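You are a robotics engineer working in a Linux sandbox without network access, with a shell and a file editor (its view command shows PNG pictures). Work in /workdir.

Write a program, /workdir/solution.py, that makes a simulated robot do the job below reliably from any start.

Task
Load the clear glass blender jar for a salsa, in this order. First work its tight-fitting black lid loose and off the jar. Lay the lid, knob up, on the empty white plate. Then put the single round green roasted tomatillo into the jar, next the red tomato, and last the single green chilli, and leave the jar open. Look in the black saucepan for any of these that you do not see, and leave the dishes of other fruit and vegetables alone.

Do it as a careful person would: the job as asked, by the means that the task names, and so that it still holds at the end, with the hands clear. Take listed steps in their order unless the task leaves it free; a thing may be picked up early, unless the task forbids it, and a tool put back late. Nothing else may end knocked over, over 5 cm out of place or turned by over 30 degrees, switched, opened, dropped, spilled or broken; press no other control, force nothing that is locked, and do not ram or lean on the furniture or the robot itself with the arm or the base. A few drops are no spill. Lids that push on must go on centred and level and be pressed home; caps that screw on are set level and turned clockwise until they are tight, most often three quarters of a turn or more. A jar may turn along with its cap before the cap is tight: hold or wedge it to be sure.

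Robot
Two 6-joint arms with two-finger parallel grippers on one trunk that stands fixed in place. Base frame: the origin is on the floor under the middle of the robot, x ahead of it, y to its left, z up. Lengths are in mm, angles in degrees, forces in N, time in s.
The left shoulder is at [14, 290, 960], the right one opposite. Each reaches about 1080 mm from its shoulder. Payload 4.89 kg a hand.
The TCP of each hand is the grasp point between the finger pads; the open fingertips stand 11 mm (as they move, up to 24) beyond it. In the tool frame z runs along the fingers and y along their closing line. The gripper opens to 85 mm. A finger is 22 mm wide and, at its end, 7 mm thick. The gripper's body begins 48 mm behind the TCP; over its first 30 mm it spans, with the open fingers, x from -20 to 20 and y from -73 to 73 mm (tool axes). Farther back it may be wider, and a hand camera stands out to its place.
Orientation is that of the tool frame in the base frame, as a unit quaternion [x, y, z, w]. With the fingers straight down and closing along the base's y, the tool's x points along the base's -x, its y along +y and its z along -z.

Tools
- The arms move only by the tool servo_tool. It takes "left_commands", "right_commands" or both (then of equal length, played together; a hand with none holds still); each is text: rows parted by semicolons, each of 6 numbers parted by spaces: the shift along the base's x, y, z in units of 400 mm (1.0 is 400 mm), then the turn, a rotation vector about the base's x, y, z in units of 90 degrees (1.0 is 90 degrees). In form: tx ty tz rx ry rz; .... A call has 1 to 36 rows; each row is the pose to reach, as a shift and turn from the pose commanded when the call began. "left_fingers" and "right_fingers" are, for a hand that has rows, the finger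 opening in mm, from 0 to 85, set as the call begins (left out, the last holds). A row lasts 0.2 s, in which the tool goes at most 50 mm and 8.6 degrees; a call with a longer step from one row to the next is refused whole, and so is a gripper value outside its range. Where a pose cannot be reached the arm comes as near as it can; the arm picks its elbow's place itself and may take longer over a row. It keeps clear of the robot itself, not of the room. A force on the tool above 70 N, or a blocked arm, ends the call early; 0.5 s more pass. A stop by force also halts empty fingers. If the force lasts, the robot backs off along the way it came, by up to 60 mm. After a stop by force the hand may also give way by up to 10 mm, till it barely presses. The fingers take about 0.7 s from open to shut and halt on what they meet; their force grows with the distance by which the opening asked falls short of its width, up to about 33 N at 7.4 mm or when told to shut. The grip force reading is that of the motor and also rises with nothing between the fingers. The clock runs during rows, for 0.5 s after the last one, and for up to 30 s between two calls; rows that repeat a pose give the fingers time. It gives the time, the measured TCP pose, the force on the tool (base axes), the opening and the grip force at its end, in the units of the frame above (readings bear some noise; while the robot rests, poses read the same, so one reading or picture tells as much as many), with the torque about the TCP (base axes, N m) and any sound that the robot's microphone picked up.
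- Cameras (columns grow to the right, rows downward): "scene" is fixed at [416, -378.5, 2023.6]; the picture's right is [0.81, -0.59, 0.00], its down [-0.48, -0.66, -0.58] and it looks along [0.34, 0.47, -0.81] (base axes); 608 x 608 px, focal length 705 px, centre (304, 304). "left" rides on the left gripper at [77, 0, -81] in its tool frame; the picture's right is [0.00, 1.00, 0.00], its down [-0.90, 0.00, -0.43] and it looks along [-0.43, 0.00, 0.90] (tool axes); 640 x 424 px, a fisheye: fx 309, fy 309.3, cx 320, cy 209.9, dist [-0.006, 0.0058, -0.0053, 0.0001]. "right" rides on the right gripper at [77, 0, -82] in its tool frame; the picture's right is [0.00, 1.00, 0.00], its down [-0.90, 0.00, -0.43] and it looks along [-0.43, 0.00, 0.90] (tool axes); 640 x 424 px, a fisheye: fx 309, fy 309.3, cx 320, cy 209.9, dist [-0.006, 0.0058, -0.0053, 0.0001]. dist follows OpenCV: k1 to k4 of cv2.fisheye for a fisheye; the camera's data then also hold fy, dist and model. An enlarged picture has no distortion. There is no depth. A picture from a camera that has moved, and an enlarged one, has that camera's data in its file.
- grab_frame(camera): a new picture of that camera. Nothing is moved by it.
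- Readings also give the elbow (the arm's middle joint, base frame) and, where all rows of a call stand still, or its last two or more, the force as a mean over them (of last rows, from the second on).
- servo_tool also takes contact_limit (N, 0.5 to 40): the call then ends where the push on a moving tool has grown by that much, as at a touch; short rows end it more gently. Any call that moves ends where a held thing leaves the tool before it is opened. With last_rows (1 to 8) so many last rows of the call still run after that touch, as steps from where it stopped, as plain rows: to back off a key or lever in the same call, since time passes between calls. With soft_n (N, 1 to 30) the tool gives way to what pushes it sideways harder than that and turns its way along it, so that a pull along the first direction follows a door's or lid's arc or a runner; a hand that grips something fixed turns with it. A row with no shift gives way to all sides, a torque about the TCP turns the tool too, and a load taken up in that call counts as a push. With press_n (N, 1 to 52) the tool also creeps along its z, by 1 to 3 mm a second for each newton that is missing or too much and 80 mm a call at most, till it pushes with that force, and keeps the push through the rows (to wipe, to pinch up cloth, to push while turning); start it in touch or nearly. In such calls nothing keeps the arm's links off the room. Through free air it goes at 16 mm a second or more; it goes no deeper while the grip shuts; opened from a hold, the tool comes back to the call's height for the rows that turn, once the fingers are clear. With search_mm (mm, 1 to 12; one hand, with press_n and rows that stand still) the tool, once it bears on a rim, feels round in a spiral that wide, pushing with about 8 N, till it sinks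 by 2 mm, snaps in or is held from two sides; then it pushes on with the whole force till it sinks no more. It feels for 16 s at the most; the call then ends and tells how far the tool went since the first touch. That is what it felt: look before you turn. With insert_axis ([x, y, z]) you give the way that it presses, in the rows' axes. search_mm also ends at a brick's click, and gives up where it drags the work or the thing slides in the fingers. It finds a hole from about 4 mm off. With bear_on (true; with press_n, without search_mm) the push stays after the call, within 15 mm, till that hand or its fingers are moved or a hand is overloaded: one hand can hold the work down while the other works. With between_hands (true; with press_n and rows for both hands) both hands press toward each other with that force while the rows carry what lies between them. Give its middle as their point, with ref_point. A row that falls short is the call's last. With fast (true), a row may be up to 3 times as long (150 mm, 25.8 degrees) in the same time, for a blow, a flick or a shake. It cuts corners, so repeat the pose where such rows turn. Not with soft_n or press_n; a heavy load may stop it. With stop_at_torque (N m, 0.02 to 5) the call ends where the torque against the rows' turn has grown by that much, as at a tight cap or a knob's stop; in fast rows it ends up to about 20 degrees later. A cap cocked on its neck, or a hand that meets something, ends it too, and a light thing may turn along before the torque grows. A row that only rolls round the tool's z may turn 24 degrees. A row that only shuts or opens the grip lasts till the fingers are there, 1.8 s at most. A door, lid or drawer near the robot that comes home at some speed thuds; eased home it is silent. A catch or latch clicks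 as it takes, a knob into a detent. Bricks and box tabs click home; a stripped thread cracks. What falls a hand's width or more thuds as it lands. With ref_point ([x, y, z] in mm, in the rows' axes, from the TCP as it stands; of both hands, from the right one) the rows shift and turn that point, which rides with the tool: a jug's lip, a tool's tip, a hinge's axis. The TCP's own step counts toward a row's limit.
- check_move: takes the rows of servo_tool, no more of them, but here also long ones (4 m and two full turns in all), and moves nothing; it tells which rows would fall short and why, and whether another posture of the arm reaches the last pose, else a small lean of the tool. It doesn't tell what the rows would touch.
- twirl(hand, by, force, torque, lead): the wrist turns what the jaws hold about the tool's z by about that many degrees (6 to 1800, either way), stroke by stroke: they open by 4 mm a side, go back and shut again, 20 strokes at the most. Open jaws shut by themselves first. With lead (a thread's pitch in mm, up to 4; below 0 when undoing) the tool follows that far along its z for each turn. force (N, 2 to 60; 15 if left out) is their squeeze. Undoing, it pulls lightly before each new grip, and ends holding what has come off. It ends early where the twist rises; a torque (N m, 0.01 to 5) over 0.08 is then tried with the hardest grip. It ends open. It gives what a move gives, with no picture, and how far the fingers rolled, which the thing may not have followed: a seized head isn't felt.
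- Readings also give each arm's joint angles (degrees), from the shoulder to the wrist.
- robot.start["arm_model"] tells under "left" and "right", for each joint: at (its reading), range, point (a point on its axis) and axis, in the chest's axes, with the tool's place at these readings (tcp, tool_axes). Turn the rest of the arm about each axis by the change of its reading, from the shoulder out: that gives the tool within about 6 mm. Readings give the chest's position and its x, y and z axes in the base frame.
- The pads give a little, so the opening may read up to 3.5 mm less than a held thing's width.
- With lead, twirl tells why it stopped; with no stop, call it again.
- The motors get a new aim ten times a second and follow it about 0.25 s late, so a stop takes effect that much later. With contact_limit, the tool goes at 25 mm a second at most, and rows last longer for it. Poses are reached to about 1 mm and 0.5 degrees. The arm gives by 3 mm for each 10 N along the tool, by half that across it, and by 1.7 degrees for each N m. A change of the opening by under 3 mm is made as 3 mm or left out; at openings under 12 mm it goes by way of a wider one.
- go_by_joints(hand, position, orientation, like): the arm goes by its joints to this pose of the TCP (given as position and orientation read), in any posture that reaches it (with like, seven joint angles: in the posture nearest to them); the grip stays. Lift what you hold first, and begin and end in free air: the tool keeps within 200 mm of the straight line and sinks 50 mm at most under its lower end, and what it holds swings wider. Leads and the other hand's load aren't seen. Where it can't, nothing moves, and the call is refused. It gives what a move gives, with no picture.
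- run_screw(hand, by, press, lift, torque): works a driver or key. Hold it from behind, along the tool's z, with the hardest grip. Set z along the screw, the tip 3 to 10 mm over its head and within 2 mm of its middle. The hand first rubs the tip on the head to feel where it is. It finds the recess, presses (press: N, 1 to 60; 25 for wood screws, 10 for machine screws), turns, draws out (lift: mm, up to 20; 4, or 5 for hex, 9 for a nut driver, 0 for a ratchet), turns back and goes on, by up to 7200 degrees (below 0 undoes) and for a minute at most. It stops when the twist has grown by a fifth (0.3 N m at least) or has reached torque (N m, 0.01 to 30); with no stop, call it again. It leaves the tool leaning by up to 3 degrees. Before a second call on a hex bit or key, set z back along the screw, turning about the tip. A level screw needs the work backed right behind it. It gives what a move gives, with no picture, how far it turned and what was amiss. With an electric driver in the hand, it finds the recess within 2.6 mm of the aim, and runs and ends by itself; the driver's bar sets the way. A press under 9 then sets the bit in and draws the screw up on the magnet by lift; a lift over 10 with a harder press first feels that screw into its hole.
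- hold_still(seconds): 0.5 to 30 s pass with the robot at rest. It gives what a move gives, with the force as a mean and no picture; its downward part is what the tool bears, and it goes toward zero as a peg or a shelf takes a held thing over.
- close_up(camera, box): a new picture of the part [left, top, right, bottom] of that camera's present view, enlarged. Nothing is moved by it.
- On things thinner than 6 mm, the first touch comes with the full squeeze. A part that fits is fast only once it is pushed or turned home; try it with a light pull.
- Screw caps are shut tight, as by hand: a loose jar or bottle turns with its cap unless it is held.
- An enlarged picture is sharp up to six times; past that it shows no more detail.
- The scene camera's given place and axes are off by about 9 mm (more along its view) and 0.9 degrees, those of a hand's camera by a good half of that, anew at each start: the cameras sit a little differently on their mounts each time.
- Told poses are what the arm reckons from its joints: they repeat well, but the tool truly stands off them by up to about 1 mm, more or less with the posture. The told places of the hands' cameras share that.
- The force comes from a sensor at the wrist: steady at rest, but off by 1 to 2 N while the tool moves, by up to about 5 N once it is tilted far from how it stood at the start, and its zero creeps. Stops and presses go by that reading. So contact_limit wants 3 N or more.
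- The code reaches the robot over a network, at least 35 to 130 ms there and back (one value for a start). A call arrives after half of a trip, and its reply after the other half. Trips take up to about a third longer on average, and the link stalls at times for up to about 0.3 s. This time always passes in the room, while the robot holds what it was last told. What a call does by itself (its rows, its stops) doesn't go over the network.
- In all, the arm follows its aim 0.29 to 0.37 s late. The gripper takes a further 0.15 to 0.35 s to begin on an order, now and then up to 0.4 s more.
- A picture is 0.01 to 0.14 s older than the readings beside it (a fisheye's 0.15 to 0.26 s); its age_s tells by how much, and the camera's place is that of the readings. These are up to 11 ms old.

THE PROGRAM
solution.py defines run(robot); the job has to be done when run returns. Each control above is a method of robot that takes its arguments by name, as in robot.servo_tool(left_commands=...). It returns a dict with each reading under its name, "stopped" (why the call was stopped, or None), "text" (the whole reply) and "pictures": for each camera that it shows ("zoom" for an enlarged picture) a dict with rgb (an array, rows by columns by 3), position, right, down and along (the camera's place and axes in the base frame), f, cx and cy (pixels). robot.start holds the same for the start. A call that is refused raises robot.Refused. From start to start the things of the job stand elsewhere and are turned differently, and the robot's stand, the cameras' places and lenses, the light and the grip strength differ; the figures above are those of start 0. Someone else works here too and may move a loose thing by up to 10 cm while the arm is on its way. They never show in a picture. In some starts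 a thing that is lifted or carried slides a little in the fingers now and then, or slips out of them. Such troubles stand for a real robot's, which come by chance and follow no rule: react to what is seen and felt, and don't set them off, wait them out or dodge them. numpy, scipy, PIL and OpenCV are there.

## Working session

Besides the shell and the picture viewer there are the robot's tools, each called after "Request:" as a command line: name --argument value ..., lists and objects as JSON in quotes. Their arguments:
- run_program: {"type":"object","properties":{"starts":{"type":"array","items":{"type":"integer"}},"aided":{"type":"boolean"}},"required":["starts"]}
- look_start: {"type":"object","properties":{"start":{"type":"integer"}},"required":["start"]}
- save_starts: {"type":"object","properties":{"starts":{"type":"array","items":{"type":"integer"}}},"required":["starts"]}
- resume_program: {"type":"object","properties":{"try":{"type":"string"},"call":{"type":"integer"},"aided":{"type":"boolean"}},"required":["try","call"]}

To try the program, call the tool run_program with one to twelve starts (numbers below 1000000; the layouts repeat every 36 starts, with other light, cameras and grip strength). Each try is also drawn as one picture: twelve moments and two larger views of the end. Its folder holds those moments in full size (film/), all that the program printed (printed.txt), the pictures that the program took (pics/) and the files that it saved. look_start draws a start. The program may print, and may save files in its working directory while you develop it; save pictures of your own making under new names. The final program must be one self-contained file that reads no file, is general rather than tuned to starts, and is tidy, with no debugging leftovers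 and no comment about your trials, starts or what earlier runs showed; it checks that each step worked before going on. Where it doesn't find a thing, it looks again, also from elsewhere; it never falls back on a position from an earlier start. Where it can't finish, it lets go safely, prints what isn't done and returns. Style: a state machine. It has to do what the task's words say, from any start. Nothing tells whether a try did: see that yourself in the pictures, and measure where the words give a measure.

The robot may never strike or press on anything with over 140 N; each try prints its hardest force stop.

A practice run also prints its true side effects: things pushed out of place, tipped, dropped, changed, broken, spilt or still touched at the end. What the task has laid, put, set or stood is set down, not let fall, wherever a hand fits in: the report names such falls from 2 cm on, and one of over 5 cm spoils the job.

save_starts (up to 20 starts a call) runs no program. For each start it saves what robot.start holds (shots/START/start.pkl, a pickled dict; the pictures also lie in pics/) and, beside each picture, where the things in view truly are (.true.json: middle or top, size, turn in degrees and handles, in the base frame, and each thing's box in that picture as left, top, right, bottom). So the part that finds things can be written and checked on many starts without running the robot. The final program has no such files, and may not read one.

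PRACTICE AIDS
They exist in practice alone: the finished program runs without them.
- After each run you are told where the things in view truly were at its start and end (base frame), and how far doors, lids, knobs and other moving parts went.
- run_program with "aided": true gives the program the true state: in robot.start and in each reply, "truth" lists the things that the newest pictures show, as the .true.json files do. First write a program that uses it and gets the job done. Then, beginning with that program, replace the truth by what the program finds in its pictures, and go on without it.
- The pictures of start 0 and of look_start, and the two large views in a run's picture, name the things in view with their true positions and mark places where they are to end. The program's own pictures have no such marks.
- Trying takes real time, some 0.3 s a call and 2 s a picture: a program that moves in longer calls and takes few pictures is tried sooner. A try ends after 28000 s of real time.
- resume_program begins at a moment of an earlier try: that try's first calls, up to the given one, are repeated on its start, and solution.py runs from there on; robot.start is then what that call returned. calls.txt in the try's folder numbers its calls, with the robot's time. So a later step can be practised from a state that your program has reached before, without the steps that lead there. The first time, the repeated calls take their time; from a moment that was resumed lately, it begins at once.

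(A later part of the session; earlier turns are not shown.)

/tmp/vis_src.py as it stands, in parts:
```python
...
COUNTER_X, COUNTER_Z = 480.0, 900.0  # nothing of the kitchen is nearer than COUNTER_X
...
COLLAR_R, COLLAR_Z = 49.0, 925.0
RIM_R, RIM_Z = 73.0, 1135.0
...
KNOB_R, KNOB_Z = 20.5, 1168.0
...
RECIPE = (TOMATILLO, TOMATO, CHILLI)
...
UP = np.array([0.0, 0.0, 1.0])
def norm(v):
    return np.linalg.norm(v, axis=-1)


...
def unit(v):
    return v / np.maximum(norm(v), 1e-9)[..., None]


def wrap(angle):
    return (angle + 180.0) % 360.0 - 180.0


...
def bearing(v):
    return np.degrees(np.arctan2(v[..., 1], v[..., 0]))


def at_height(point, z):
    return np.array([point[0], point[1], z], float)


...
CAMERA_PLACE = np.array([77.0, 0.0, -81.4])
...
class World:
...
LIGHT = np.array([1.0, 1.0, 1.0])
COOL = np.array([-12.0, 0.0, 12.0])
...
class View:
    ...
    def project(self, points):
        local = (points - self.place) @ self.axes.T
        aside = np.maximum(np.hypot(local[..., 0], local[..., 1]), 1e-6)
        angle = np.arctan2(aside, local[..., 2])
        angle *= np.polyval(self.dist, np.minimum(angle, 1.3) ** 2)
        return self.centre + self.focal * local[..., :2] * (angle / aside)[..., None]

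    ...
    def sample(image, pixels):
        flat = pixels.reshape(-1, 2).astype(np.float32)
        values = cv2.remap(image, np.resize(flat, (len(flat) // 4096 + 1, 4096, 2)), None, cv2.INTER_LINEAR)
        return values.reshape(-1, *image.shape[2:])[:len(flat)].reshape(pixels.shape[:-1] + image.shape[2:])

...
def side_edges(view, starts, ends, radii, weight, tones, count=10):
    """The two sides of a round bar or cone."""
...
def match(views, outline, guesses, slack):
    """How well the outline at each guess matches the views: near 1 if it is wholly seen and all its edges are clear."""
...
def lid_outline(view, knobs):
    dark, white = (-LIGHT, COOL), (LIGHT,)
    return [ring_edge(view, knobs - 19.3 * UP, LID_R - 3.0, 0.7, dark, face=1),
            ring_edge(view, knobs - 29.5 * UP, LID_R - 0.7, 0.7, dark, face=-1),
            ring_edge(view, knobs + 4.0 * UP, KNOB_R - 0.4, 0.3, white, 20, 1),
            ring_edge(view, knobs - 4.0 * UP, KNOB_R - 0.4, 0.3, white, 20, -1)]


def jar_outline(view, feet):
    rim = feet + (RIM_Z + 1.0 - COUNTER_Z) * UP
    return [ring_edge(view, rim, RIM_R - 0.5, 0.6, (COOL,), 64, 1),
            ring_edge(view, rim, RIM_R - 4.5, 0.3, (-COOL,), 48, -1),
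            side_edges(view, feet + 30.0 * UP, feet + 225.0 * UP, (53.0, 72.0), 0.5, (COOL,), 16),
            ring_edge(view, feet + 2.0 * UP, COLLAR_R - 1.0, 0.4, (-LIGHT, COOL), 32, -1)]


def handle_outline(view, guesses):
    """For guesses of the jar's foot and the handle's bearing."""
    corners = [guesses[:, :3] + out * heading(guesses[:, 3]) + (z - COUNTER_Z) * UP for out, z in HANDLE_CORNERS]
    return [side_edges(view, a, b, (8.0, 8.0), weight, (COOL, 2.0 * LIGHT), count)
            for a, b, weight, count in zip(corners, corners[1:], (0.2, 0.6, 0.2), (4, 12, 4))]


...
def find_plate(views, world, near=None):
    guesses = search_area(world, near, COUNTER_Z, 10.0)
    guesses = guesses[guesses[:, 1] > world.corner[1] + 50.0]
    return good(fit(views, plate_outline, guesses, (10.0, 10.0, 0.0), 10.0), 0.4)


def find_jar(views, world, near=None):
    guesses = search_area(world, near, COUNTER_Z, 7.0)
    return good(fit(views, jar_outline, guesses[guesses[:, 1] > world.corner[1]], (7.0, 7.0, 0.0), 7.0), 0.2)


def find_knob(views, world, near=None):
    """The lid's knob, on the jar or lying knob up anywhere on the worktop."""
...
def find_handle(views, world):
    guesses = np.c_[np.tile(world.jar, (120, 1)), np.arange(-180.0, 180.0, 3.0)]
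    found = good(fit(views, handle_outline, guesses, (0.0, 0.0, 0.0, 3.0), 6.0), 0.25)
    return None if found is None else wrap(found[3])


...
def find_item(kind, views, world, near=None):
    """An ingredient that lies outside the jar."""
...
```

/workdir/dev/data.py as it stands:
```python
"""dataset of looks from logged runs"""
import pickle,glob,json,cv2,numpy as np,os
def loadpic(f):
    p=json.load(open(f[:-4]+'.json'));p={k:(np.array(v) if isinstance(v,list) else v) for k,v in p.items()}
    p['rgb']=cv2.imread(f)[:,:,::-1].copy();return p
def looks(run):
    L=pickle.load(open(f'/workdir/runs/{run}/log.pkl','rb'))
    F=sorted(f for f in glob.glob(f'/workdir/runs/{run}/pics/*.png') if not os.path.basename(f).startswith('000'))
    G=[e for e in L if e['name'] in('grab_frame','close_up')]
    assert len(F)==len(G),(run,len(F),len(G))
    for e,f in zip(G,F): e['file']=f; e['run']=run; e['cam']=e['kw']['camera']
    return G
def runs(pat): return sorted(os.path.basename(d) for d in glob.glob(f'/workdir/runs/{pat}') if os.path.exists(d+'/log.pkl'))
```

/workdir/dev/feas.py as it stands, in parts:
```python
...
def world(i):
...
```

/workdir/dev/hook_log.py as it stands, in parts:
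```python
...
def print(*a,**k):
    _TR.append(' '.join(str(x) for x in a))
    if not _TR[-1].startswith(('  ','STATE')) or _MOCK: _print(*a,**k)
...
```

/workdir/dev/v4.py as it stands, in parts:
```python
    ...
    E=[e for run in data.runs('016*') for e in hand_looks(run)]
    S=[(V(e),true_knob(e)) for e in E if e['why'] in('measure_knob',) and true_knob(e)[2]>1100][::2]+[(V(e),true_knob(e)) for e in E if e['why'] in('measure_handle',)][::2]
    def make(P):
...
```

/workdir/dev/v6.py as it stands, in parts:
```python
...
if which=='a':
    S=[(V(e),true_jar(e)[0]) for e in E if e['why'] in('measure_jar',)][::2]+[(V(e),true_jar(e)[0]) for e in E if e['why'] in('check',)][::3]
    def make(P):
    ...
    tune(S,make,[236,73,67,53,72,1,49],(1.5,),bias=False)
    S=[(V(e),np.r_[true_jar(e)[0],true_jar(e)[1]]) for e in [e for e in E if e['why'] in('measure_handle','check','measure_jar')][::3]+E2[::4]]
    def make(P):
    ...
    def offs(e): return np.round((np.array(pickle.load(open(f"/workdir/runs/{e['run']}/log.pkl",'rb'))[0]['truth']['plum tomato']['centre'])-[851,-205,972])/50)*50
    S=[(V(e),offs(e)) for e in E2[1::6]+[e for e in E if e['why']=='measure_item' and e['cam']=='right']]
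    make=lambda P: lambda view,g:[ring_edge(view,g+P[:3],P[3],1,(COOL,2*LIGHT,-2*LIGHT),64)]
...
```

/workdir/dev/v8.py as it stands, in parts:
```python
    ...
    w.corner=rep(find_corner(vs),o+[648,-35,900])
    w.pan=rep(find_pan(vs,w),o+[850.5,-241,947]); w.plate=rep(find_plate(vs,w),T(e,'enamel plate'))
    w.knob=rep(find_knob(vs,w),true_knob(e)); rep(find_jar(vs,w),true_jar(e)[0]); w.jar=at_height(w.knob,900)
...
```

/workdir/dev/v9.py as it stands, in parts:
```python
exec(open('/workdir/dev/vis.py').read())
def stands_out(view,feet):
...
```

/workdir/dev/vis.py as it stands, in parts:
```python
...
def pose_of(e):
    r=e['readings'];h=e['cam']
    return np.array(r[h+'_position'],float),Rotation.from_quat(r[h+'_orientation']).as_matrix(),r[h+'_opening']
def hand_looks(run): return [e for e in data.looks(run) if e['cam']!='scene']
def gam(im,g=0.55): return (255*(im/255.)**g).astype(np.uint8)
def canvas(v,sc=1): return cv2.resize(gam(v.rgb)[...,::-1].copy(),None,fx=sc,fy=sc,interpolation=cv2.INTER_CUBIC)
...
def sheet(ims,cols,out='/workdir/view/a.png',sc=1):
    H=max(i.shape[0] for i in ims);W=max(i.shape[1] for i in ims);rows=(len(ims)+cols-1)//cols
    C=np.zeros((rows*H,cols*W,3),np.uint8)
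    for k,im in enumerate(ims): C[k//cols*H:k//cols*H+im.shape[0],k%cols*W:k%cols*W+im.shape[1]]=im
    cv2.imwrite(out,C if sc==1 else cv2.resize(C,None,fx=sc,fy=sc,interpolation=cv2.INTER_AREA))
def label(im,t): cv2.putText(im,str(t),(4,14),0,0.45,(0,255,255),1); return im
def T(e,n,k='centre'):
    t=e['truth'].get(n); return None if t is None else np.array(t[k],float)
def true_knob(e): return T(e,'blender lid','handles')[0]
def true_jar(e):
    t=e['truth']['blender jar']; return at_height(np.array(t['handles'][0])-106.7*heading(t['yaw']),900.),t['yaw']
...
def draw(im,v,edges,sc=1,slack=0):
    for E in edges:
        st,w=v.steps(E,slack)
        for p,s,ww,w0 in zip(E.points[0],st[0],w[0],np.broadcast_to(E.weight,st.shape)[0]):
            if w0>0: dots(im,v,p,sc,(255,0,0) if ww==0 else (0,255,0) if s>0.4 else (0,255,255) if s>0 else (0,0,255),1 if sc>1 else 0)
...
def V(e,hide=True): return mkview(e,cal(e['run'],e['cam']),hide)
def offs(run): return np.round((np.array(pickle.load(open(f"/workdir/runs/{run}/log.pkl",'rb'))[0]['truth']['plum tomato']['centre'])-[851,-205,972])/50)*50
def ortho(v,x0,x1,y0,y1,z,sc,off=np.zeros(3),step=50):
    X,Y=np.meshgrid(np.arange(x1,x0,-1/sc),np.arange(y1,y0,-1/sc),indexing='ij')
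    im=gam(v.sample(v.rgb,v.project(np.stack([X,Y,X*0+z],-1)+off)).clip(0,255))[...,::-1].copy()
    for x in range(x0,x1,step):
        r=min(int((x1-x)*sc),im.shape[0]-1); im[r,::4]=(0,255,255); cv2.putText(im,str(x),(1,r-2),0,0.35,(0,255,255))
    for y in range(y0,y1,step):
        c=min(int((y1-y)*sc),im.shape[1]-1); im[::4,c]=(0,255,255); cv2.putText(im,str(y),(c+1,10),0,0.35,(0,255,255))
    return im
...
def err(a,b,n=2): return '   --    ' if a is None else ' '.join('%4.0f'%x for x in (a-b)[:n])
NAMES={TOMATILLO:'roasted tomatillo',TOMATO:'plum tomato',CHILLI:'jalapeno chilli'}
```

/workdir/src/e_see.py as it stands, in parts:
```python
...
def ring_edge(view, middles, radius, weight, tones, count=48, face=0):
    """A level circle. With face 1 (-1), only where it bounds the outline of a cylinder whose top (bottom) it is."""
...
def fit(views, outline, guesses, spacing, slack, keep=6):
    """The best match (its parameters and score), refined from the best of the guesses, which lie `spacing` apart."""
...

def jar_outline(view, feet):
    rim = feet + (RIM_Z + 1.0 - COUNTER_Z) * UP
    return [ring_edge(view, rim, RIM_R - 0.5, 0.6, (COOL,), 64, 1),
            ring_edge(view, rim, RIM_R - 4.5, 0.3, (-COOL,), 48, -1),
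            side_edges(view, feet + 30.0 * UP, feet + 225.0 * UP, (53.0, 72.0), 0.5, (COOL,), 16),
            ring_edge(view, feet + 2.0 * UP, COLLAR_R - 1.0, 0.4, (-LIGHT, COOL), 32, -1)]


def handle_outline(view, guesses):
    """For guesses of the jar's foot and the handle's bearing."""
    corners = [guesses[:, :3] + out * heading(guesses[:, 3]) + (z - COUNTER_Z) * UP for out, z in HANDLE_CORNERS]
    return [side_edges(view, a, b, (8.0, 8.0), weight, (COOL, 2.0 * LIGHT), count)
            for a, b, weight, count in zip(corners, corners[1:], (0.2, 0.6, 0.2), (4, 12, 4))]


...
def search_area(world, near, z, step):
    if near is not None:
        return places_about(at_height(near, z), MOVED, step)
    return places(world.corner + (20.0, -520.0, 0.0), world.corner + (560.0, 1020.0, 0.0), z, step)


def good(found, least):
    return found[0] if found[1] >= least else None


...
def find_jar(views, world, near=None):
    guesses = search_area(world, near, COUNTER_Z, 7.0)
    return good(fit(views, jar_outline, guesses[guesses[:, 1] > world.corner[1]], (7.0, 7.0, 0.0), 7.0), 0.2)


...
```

```bash
cd /workdir && cat > dev/v10.py <<'E'
exec(open('/workdir/dev/vis.py').read())
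import time
rng=np.random.default_rng(0)
for run in data.runs(sys.argv[1])[int(sys.argv[2])::2]:
    o=offs(run); out=[]
    for e in hand_looks(run):
        why=e['why']; 
        if why in('survey','check'): continue
        j,hy=true_jar(e); w=World(jar=j,handle=hy,corner=o+[648,-35,900],pan=o+[850.5,-241,947],plate=at_height(T(e,'enamel plate'),900))
        v=[V(e)]; d=np.r_[rng.uniform(-60,60,2),0]; n=os.path.basename(e['file'])[:5]; t=time.time()
        if why=='measure_knob': s='K '+err(find_knob(v,w,true_knob(e)+d),true_knob(e))+' (%.2f)'%SC[-1]
        elif why=='measure_jar': s='J '+err(find_jar(v,w,j+d),j)+' (%.2f)'%SC[-1]
        elif why=='measure_handle':
            x=find_jar(v,w,j+d); s='H '+err(x,j)+' (%.2f)'%SC[-1]; s+=' k'+err(find_knob(v,w,true_knob(e)+d),true_knob(e))+' (%.2f)'%SC[-1]
            h=find_handle(v,w); s+=' h%s (%.2f)'%('--' if h is None else '%.0f'%wrap(h-hy),SC[-1])
        elif why=='measure': s='P '+err(find_plate(v,w,w.plate+d),w.plate)+' (%.2f)'%SC[-1]
        elif why=='measure_item':
            k=min(RECIPE,key=lambda k:norm(T(e,NAMES[k])-pose_of(e)[0])+1e3*(k.name in e['loaded'])+50*RECIPE.index(k)); it=find_item(k,v,w,T(e,NAMES[k])+d)
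            s=k.name[:7]+' '+err(it and it.middle,T(e,NAMES[k]),3)+(' y%.0f'%(wrap(2*(it.yaw-e['truth'][NAMES[k]]['yaw']))/2) if it and k.is_long else '')+' (%.2f)'%SC[-1]
        else: continue
        out.append(n+' '+' '.join(s.split()))
    print(run,' | '.join(out),flush=True)
E
(python dev/v10.py '016*' 0 > /tmp/o0 2>&1 & python dev/v10.py '016*' 1 > /tmp/o1 2>&1; wait); cat /tmp/o0 /tmp/o1
```

```text
016_start0 010_l K 0 -1 (0.65) | 018_l K -0 1 (0.60) | 021_l K -0 -1 (0.66) | 029_l K 1 0 (0.62) | 034_r H -2 -1 (0.41) k -0 -2 (0.55) h-0 (0.75) | 041_l K -0 -1 (0.62) | 057_l P 2 1 (0.52) | 058_r P 1 -10 (0.64) | 065_l K 2 -0 (0.60) | 069_r tomatil 1 0 0 (0.61) | 079_r J 2 -1 (0.73) | 094_l tomatil -0 1 4 (0.62) | 105_l J 2 -0 (0.52) | 114_r tomato -1 -1 0 y1 (0.66) | 132_l tomato 1 0 3 y-0 (0.78) | 141_l J 6 -8 (0.52) | 148_l chilli -7 -0 1 y-6 (0.75) | 158_l J 3 -1 (0.50)
016_start13 010_l K 1 -2 (0.43) | 018_l K 1 2 (0.74) | 035_r H -0 -3 (0.28) k -- (0.30) h1 (0.60) | 041_l K 0 0 (0.76) | 055_l P -1 -2 (0.46) | 056_r P -9 -17 (0.68) | 063_l K -1 -1 (0.64) | 068_r tomatil -1 0 0 (0.67) | 078_r J -1 -2 (0.55) | 087_r tomato -0 -1 0 y0 (0.67) | 097_r J 2 -2 (0.55) | 105_l chilli 4 -5 1 y-5 (0.72) | 115_l J -0 0 (0.52) | 122_l J -1 -1 (0.68) | 129_l J 0 1 (0.35)
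016_start20 010_l K 0 0 (0.75) | 018_l K -0 0 (0.64) | 022_r H -5 28 (0.23) k 1 -0 (0.56) h1 (0.73) | 027_l K 1 0 (0.73) | 042_l P -- (0.39) | 043_r P -0 4 (0.65) | 050_l K -0 -3 (0.63) | 055_r tomatil 1 0 0 (0.62) | 065_r J -0 -1 (0.52) | 073_r tomato -2 -4 0 y9 (0.64) | 084_r J 0 -1 (0.44) | 093_l chilli -7 5 1 y-6 (0.71) | 104_l J 0 1 (0.45) | 112_l J 1 -0 (0.49) | 119_l J 2 0 (0.59)
016_start30 010_l K -1 -2 (0.75) | 018_l K -2 -0 (0.73) | 022_r H 1 14 (0.39) k -1 -0 (0.59) h1 (0.63) | 029_l K -1 -0 (0.72) | 044_l P -- (0.32) | 045_r P 3 6 (0.64) | 052_l K -2 0 (0.69) | 056_r tomatil 1 -0 0 (0.57) | 068_r J -1 -2 (0.51) | 075_r tomato -1 -4 0 y-10 (0.64) | 087_r J -1 -2 (0.40) | 095_l chilli 0 8 1 y-7 (0.68)
016_start10 010_r H 7 -3 (0.41) k -- (0.38) h-0 (0.75) | 015_l K 1 -1 (0.76) | 029_l P 1 0 (0.43) | 030_r P 0 7 (0.59) | 037_l K 1 -1 (0.70) | 042_r tomatil 2 -1 0 (0.63) | 052_r J -0 -2 (0.55) | 061_r tomato -1 -5 0 y-15 (0.61) | 073_r J 0 -2 (0.36) | 082_l chilli -1 8 1 y-6 (0.62) | 092_l J -1 -1 (0.45)
016_start17 010_l K -1 -1 (0.80) | 020_l K -1 0 (0.76) | 023_l chilli -9 -3 1 y-4 (0.74) | 041_l K -1 -0 (0.76) | 051_l K -1 -2 (0.81) | 054_l K -1 -1 (0.74) | 062_l K 1 -2 (0.81) | 068_r H -4 4 (0.42) k -5 3 (0.46) h-0 (0.77) | 073_l K -0 -0 (0.77) | 087_l P -1 -0 (0.48) | 088_r P 6 5 (0.68) | 094_l K 0 -3 (0.65) | 098_r tomatil 2 0 0 (0.62) | 108_r J -1 0 (0.59) | 116_r tomato -3 -4 0 y9 (0.63) | 125_r J -1 -1 (0.49) | 134_l chilli -7 -1 1 y-7 (0.74) | 144_l J -0 -2 (0.51) | 152_l J 0 -3 (0.67) | 159_l J -1 0 (0.57)
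016_start3 010_l K 1 -1 (0.78) | 020_l K 2 -1 (0.76) | 024_l chilli -7 3 1 y-7 (0.78) | 043_l K -1 1 (0.81) | 053_l K -1 1 (0.81) | 057_r H -4 -4 (0.34) k-121 82 (0.43) h1 (0.50) | 063_l K 2 -1 (0.77) | 077_l P 2 2 (0.46) | 078_r P -7 -6 (0.73) | 085_l K 2 0 (0.63) | 089_r tomatil -0 1 0 (0.64) | 099_r J 5 -3 (0.55) | 107_r tomato -4 1 0 y-5 (0.65) | 116_r J 1 2 (0.47) | 125_l chilli -6 -0 1 y-7 (0.77) | 136_l J 0 -1 (0.61)
016_start4 010_l K 1 -1 (0.78) | 018_l K -1 -1 (0.69) | 022_r H -1 -1 (0.48) k -- (0.35) h0 (0.63) | 027_l K -0 0 (0.78) | 042_l P 0 1 (0.50) | 043_r P -3 -0 (0.64) | 051_l K 2 0 (0.64) | 056_r tomatil 2 1 0 (0.69) | 066_r J 1 5 (0.38) | 074_r tomato -1 1 0 y-1 (0.66) | 085_r J -2 -3 (0.44) | 094_l chilli -2 6 1 y-4 (0.76) | 105_l J 1 1 (0.45) | 113_l J 2 0 (0.54) | 120_l J 0 1 (0.59)
```

```bash
cd /workdir && cat > /tmp/t.py <<'E'
exec(open('/workdir/dev/vis.py').read())
ims=[]
for run in data.runs('016*'):
    for e in hand_looks(run):
        if e['why']=='measure_handle':
            v=V(e); im=canvas(v); j,h=true_jar(e)
            draw(im,v,jar_outline(v,j[None])+lid_outline(v,true_knob(e)[None])+handle_outline(v,np.r_[j,h][None]),1,2.0)
            ims.append(label(im,run+str(v.place.round())))
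sheet(ims,2,sc=0.9)
E
python /tmp/t.py
```

```text
(no output)
```

View /workdir/view/a.png

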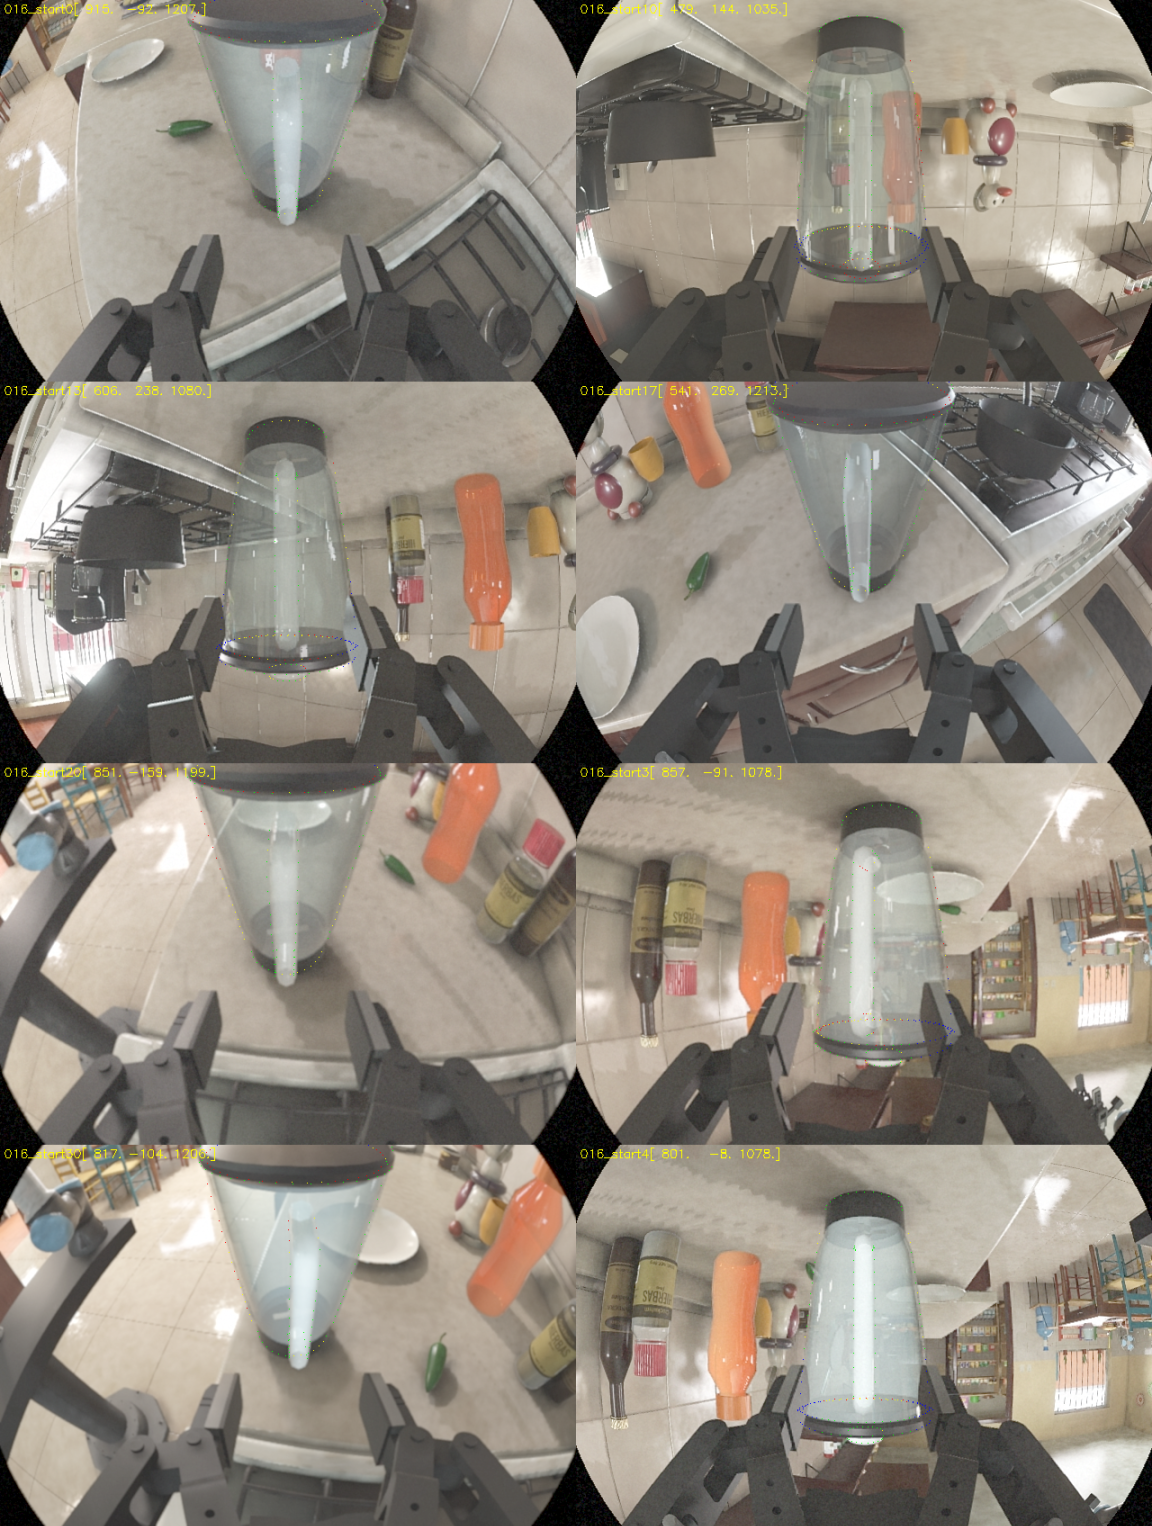

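```bash
cd /workdir && cat dev/v4.py | head -40; cat > dev/v11.py <<'E'
exec(open('/workdir/dev/vis.py').read())
E=[e for run in data.runs('016*') for e in hand_looks(run) if e['why'] in('measure_handle','check')]
S=[(V(e),true_jar(e)[0]) for e in E]
for z in (32,45,60,80,100,130,160,190,215):
    rs=np.arange(46,80,1.0); sc=[]
    for r in rs:
        o=lambda view,f:[side_edges(view,f+(z-6)*UP,f+(z+6)*UP,(r-0.5,r+0.5),1,(COOL,),4)]
        sc.append(np.mean([match([v],o,j[None],1.5)[0] for v,j in S]))
    print(z,rs[np.argmax(sc)],round(max(sc),2))
for z in (4,12,20):
    rs=np.arange(44,56,0.5); sc=[]
    for r in rs:
        o=lambda view,f:[side_edges(view,f+(z-3)*UP,f+(z+3)*UP,(r,r),1,(-LIGHT,),4)]
        sc.append(np.mean([match([v],o,j[None],1.5)[0] for v,j in S]))
    print('collar',z,rs[np.argmax(sc)],round(max(sc),2))
E
python dev/v11.py
```

```text
exec(open('/workdir/dev/vis.py').read())
from scipy.optimize import minimize
def tune(S,make,P,slacks=(2.0,0.),step=1.0,bias=True):
    P=np.r_[P,np.zeros(3)]
    base=[v.place.copy() for v,_ in S]
    for sl in slacks:
        def f(P):
            for (v,_),b in zip(S,base): v.place=b+(P[-3:]@CAMERA_AXES.T@v.axes if bias else 0)
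            return -np.mean([match([v],make(P[:-3]),g[None],sl)[0] for v,g in S])
        for _ in range(2):
            o=minimize(f,P,method='Nelder-Mead',options=dict(maxfev=60*len(P),initial_simplex=P+np.vstack([0*P,step*np.eye(len(P))]))); P=o.x
        print(sl,P.round(1),round(o.fun,3),flush=True)
    return P
if __name__=='__main__':
    E=[e for run in data.runs('016*') for e in hand_looks(run)]
    S=[(V(e),true_knob(e)) for e in E if e['why'] in('measure_knob',) and true_knob(e)[2]>1100][::2]+[(V(e),true_knob(e)) for e in E if e['why'] in('measure_handle',)][::2]
    def make(P):
        def o(view,k):
            dark,white=(-LIGHT,COOL),(LIGHT,)
            return [ring_edge(view,k+P[0]*UP,P[1],0.7,dark,face=1),ring_edge(view,k+P[2]*UP,P[3],0.7,dark,face=-1),
                    ring_edge(view,k+P[4]*UP,P[5],0.3,white,20,1),ring_edge(view,k+P[6]*UP,P[7],0.3,white,20,-1)]
        return o
    tune(S,make,[-19,73,-30,75,3,20,-4,20])
    S=[(V(e),true_jar(e)[0]) for e in E if e['why'] in('measure_jar',)][::2]+[(V(e),true_jar(e)[0]) for e in E if e['why'] in('measure_handle','check')][::2]
    def make(P):
        def o(view,j):
            return [ring_edge(view,j+P[0]*UP,P[1],0.5,(COOL,),64),ring_edge(view,j+P[0]*UP,P[2],0.2,(-COOL,),64),
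                    *[side_edges(view,j+30*UP,j+225*UP,(P[3],P[4]),0.4,(COOL,),16)],
                    ring_edge(view,j+P[5]*UP,P[6],0.3,(-LIGHT,),32,-1)]
        return o
    tune(S,make,[235,73,67,53,72,1,49])
32 50.0 0.27
45 53.0 0.27
60 57.0 0.31
80 59.0 0.33
100 60.0 0.34
130 59.0 0.34
160 62.0 0.4
190 66.0 0.38
215 71.0 0.36
collar 4 49.5 0.27
collar 12 55.0 0.2
collar 20 55.5 0.17
```

```bash
cd /workdir && cat > /tmp/t.py <<'E'
exec(open('/workdir/dev/vis.py').read())
ims=[]
for run in ('016_start4','016_start13','016_start10'):
    for e in hand_looks(run):
        if e['why']=='measure_handle':
            v=V(e); j,h=true_jar(e); sc=2.5
            to=unit((v.place-j)*(1,1,0)); d=norm((v.place-j)[:2]); side=np.cross(UP,to)
            Z,Rr=np.meshgrid(np.arange(280,-10,-1/sc),np.arange(-90,90,1/sc),indexing='ij')
            cos=np.abs(Rr)/d; P=j+Z[...,None]*UP+np.abs(Rr)[...,None]*cos[...,None]*to+(Rr*np.sqrt(1-cos**2))[...,None]*side
            im=gam(v.sample(v.rgb,v.project(P)).clip(0,255))[...,::-1].copy()
            for r in (50,60,70):
                for s in(-1,1): im[::6,int((90+s*r)*sc)]=(0,0,255)
            for z in range(0,280,40): im[int((280-z)*sc),::8]=(0,255,255); cv2.putText(im,str(z),(1,int((280-z)*sc)),0,0.4,(0,255,255))
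            ims.append(im)
sheet(ims,3)
E
python /tmp/t.py
```

```text
(no output)
```

View /workdir/view/a.png

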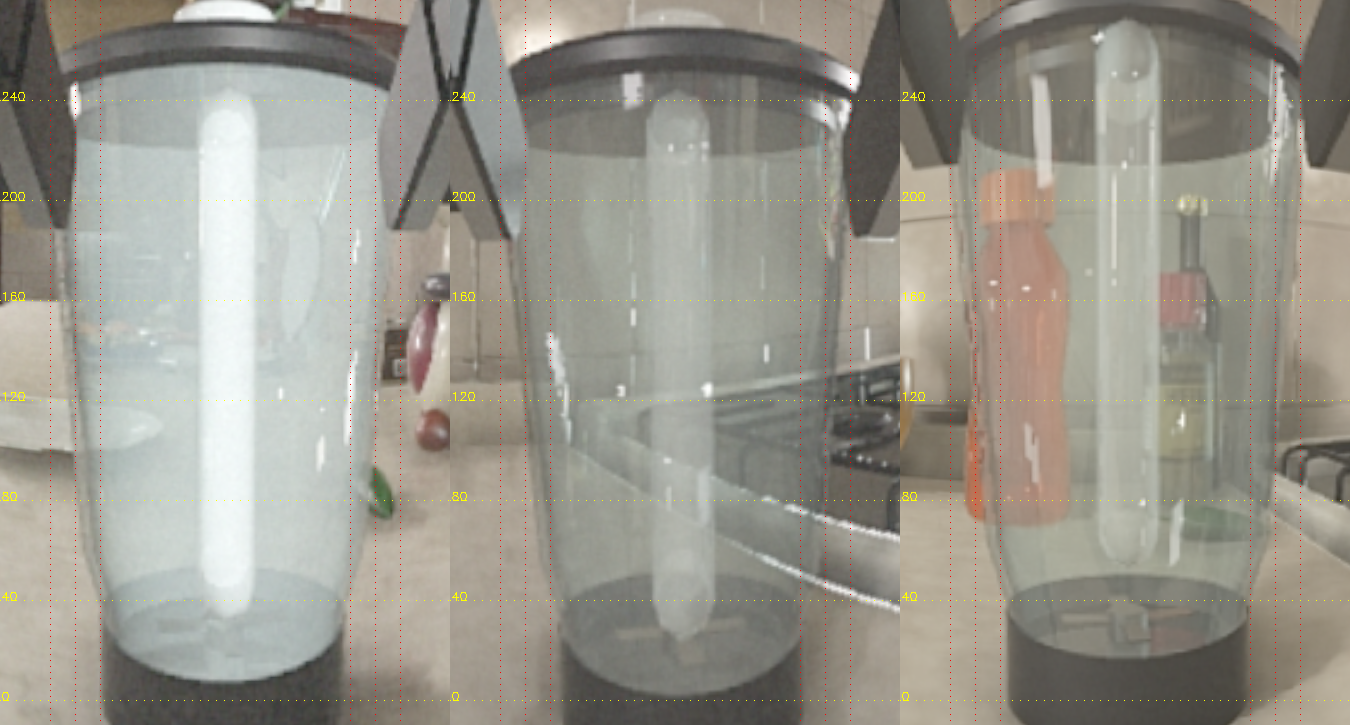

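```bash
cd /workdir && python - <<'E'
p='src/e_see.py'; s=open(p).read()
old=s[s.index("def jar_outline"):s.index("def handle_outline")]
new='''def body_outline(view, feet):
    return [side_edges(view, feet + 70.0 * UP, feet + 222.0 * UP, (55.0, 69.0), 0.5, (COOL,), 16),
            side_edges(view, feet + 3.0 * UP, feet + 30.0 * UP, (48.0, 48.0), 0.15, (-LIGHT, COOL), 4),
            ring_edge(view, feet + 2.0 * UP, COLLAR_R - 1.0, 0.4, (-LIGHT, COOL), 32, -1)]


def open_jar_outline(view, feet):
    rim = feet + (RIM_Z + 1.0 - COUNTER_Z) * UP
    return body_outline(view, feet) + [ring_edge(view, rim, RIM_R - 0.5, 0.6, (COOL,), 64, 1),
                                       ring_edge(view, rim, RIM_R - 4.5, 0.3, (-COOL,), 48, -1)]


def shut_jar_outline(view, feet):
    return body_outline(view, feet) + lid_outline(view, feet + (KNOB_Z - COUNTER_Z) * UP)


'''
s=s.replace(old,new)
s=s.replace('''    guesses = search_area(world, near, COUNTER_Z, 7.0)
    return good(fit(views, jar_outline, guesses[guesses[:, 1] > world.corner[1]], (7.0, 7.0, 0.0), 7.0), 0.2)''','''    guesses = search_area(world, near, COUNTER_Z, 7.0)
    outline = shut_jar_outline if world.lid_is_on else open_jar_outline
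    return good(fit(views, outline, guesses[guesses[:, 1] > world.corner[1]], (7.0, 7.0, 0.0), 7.0), 0.2)''')
open(p,'w').write(s)
E
cat > dev/v10.py <<'E'
exec(open('/workdir/dev/vis.py').read())
import time
rng=np.random.default_rng(0)
for run in data.runs(sys.argv[1])[int(sys.argv[2])::2]:
    o=offs(run); out=[]
    for e in hand_looks(run):
        why=e['why']; 
        j,hy=true_jar(e); w=World(jar=j,handle=hy,knob=true_knob(e),corner=o+[648,-35,900],pan=o+[850.5,-241,947],plate=at_height(T(e,'enamel plate'),900))
        d=np.r_[rng.uniform(-60,60,2),0]; n=os.path.basename(e['file'])[:5]; t=time.time()
        if why in('measure_jar','measure_handle','check') or why=='measure_knob' and w.lid_is_on: 
            v=[V(e)]; s=why[-6:]+' '+err(find_jar(v,w,j+d),j)+' (%.2f)'%SC[-1]
        else: continue
        out.append(n+' '+' '.join(s.split()))
    print(run,' | '.join(out),flush=True)
E
(python dev/v10.py '016*' 0 > /tmp/o0 2>&1 & python dev/v10.py '016*' 1 > /tmp/o1 2>&1; wait); cat /tmp/o0 /tmp/o1
```

```text
016_start0 010_l e_knob -2 -1 (0.69) | 018_l e_knob -3 2 (0.58) | 021_l e_knob -1 -0 (0.69) | 029_l e_knob 1 1 (0.53) | 034_r handle -3 -1 (0.54) | 041_l e_knob -2 0 (0.63) | 079_r re_jar 4 -3 (0.71) | 105_l re_jar -1 -0 (0.52) | 141_l re_jar 2 -7 (0.47) | 158_l re_jar -2 0 (0.51)
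016_start13 010_l e_knob -4 -1 (0.34) | 018_l e_knob -1 1 (0.69) | 035_r handle -0 -3 (0.41) | 041_l e_knob -2 0 (0.61) | 078_r re_jar -3 -2 (0.51) | 097_r re_jar 1 -3 (0.55) | 115_l re_jar -1 2 (0.43) | 122_l re_jar -3 -2 (0.65) | 129_l re_jar -3 -1 (0.33) | 132_l check -1 -3 (0.36) | 133_r check -9 -6 (0.63)
016_start20 010_l e_knob -2 -1 (0.61) | 018_l e_knob -0 1 (0.49) | 022_r handle 3 -1 (0.48) | 027_l e_knob -1 0 (0.55) | 065_r re_jar -1 -1 (0.47) | 084_r re_jar 0 -2 (0.44) | 104_l re_jar -1 2 (0.37) | 112_l re_jar 1 1 (0.38) | 119_l re_jar -0 0 (0.51) | 123_l check 1 -0 (0.41) | 124_r check 0 2 (0.53)
016_start30 010_l e_knob -3 -0 (0.58) | 018_l e_knob -1 1 (0.59) | 022_r handle 3 0 (0.59) | 029_l e_knob -2 1 (0.61) | 068_r re_jar -3 -2 (0.45) | 087_r re_jar -1 -2 (0.40)
016_start10 010_r handle 8 -1 (0.45) | 015_l e_knob -0 -1 (0.62) | 052_r re_jar -2 -2 (0.51) | 073_r re_jar -0 -2 (0.36) | 092_l re_jar -1 -1 (0.53) | 100_l check 2 -3 (0.32) | 101_r check 0 0 (0.47)
016_start17 010_l e_knob -2 1 (0.70) | 020_l e_knob -3 1 (0.65) | 041_l e_knob -3 0 (0.68) | 051_l e_knob -2 1 (0.68) | 054_l e_knob -2 1 (0.59) | 062_l e_knob 0 -2 (0.65) | 068_r handle -6 4 (0.57) | 073_l e_knob -2 -0 (0.63) | 108_r re_jar -3 -0 (0.55) | 125_r re_jar -1 -2 (0.49) | 144_l re_jar 1 -2 (0.49) | 152_l re_jar -2 -3 (0.53) | 159_l re_jar -2 2 (0.39) | 162_l check -3 -5 (0.33) | 163_r check 2 1 (0.64)
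016_start3 010_l e_knob -0 0 (0.63) | 020_l e_knob 0 0 (0.59) | 043_l e_knob -1 1 (0.81) | 053_l e_knob -1 1 (0.81) | 057_r handle -1 -4 (0.56) | 063_l e_knob -1 -1 (0.63) | 099_r re_jar -2 -2 (0.55) | 116_r re_jar -2 -3 (0.54) | 136_l re_jar -1 0 (0.49) | 144_l check 3 -4 (0.51) | 145_r check -8 1 (0.62)
016_start4 010_l e_knob -2 -2 (0.63) | 018_l e_knob -2 2 (0.50) | 022_r handle -1 -2 (0.63) | 027_l e_knob -2 -0 (0.64) | 066_r re_jar 6 6 (0.38) | 085_r re_jar -3 -2 (0.43) | 105_l re_jar 1 0 (0.47) | 113_l re_jar 2 3 (0.39) | 120_l re_jar -2 1 (0.47) | 124_l check -4 0 (0.54) | 125_r check 1 9 (0.63)
```

```bash
cd /workdir && cat > /tmp/t.py <<'E'
exec(open('/workdir/dev/vis.py').read())
ims=[]
for run in data.runs('016*')[:4]:
    G=hand_looks(run); print(offs(run),G[-1]['truth'].get('saucepan'))
    for e in G:
        if e['why']=='measure_item' and e['cam']=='right':
            p,R,o=pose_of(e); print(np.round(p-offs(run)),'pitch',round(np.degrees(np.arcsin(-R[2,2]))),'yaw',round(bearing(R[:,2])),'cam',np.round(R@CAMERA_PLACE))
            v=V(e); ims.append(label(canvas(v),run))
sheet(ims[:6],3,sc=0.75)
E
python /tmp/t.py
```

```text
[50.  0.  0.] {'name': 'saucepan', 'centre': [953.0, -308.0, 1005.0], 'size': [387.0, 216.0, 120.0], 'yaw': -52.0, 'tilt': 0, 'foot_top_z': [945.0, 1065.0], 'handles': [[1031.0, -409.0, 1047.0]]}
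[ 870. -268. 1062.] pitch 75 yaw -44 cam [-73.  61.  59.]
[ 846. -222. 1068.] pitch 80 yaw 75 cam [-11. -89.  67.]
[0. 0. 0.] {'name': 'saucepan', 'centre': [903.0, -308.0, 1005.0], 'size': [387.0, 216.0, 120.0], 'yaw': -52.0, 'tilt': 0, 'foot_top_z': [945.0, 1065.0], 'handles': [[981.0, -409.0, 1047.0]]}
[ 870. -267. 1062.] pitch 75 yaw -44 cam [-74.  60.  59.]
[ 851. -214. 1069.] pitch 85 yaw 89 cam [ 6. 69. 88.]
[0. 0. 0.] {'name': 'saucepan', 'centre': [903.0, -308.0, 1005.0], 'size': [387.0, 216.0, 120.0], 'yaw': -52.0, 'tilt': 0, 'foot_top_z': [945.0, 1065.0], 'handles': [[981.0, -408.0, 1047.0]]}
[ 871. -267. 1063.] pitch 75 yaw -43 cam [-74.  60.  58.]
[ 851. -213. 1070.] pitch 85 yaw 89 cam [ -7. -83.  75.]
[0. 0. 0.] {'name': 'saucepan', 'centre': [903.0, -308.0, 1005.0], 'size': [387.0, 216.0, 120.0], 'yaw': -52.0, 'tilt': 0, 'foot_top_z': [945.0, 1065.0], 'handles': [[981.0, -408.0, 1047.0]]}
[ 870. -266. 1063.] pitch 75 yaw -43 cam [-74.  60.  59.]
[ 851. -213. 1070.] pitch 85 yaw 88 cam [ 6. 69. 88.]
```

View /workdir/view/a.png

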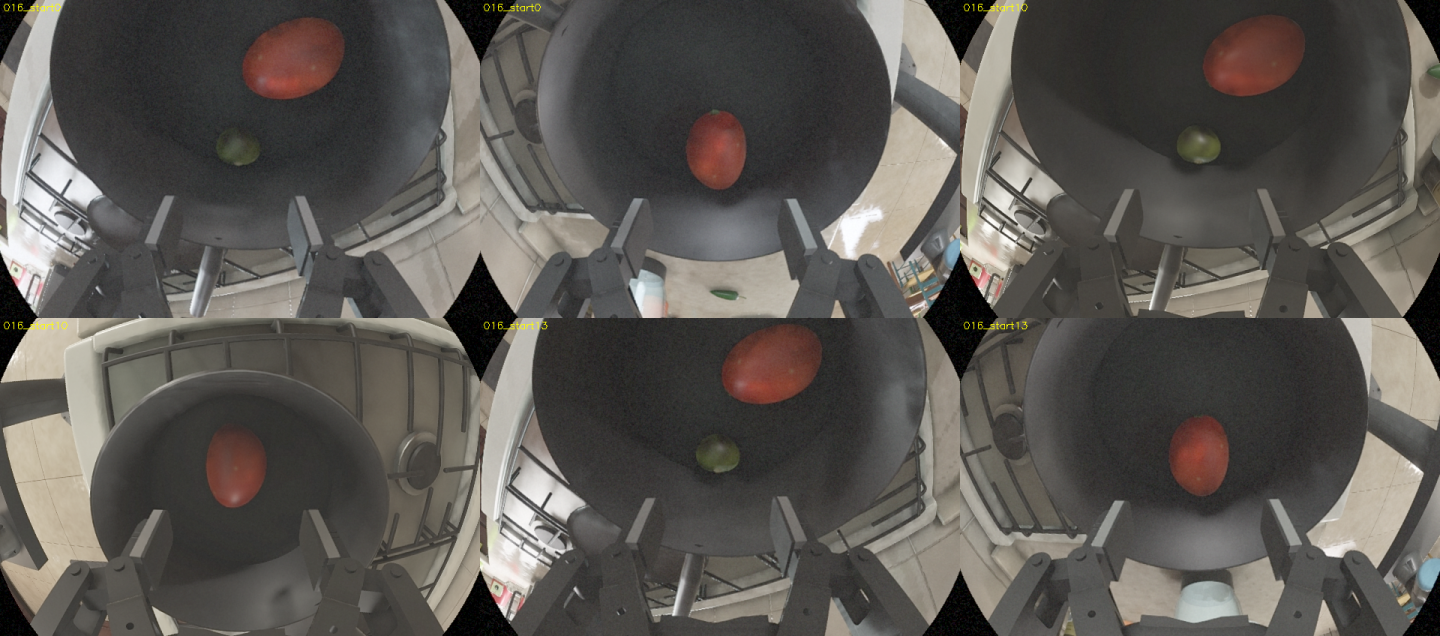

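```bash
cd /workdir && cat > /tmp/t.py <<'E'
exec(open('/workdir/dev/vis.py').read())
run='017_start110'; G=hand_looks(run); o=offs(run); print(o)
a=ortho(V(G[0]),500,1350,-100,1700,900,0.7,o,100); b=ortho(V(G[3]),500,1350,-100,1700,900,0.7,o,100)
sheet([a,b],1)
E
python /tmp/t.py
```

```text
[  0. -50.   0.]
```

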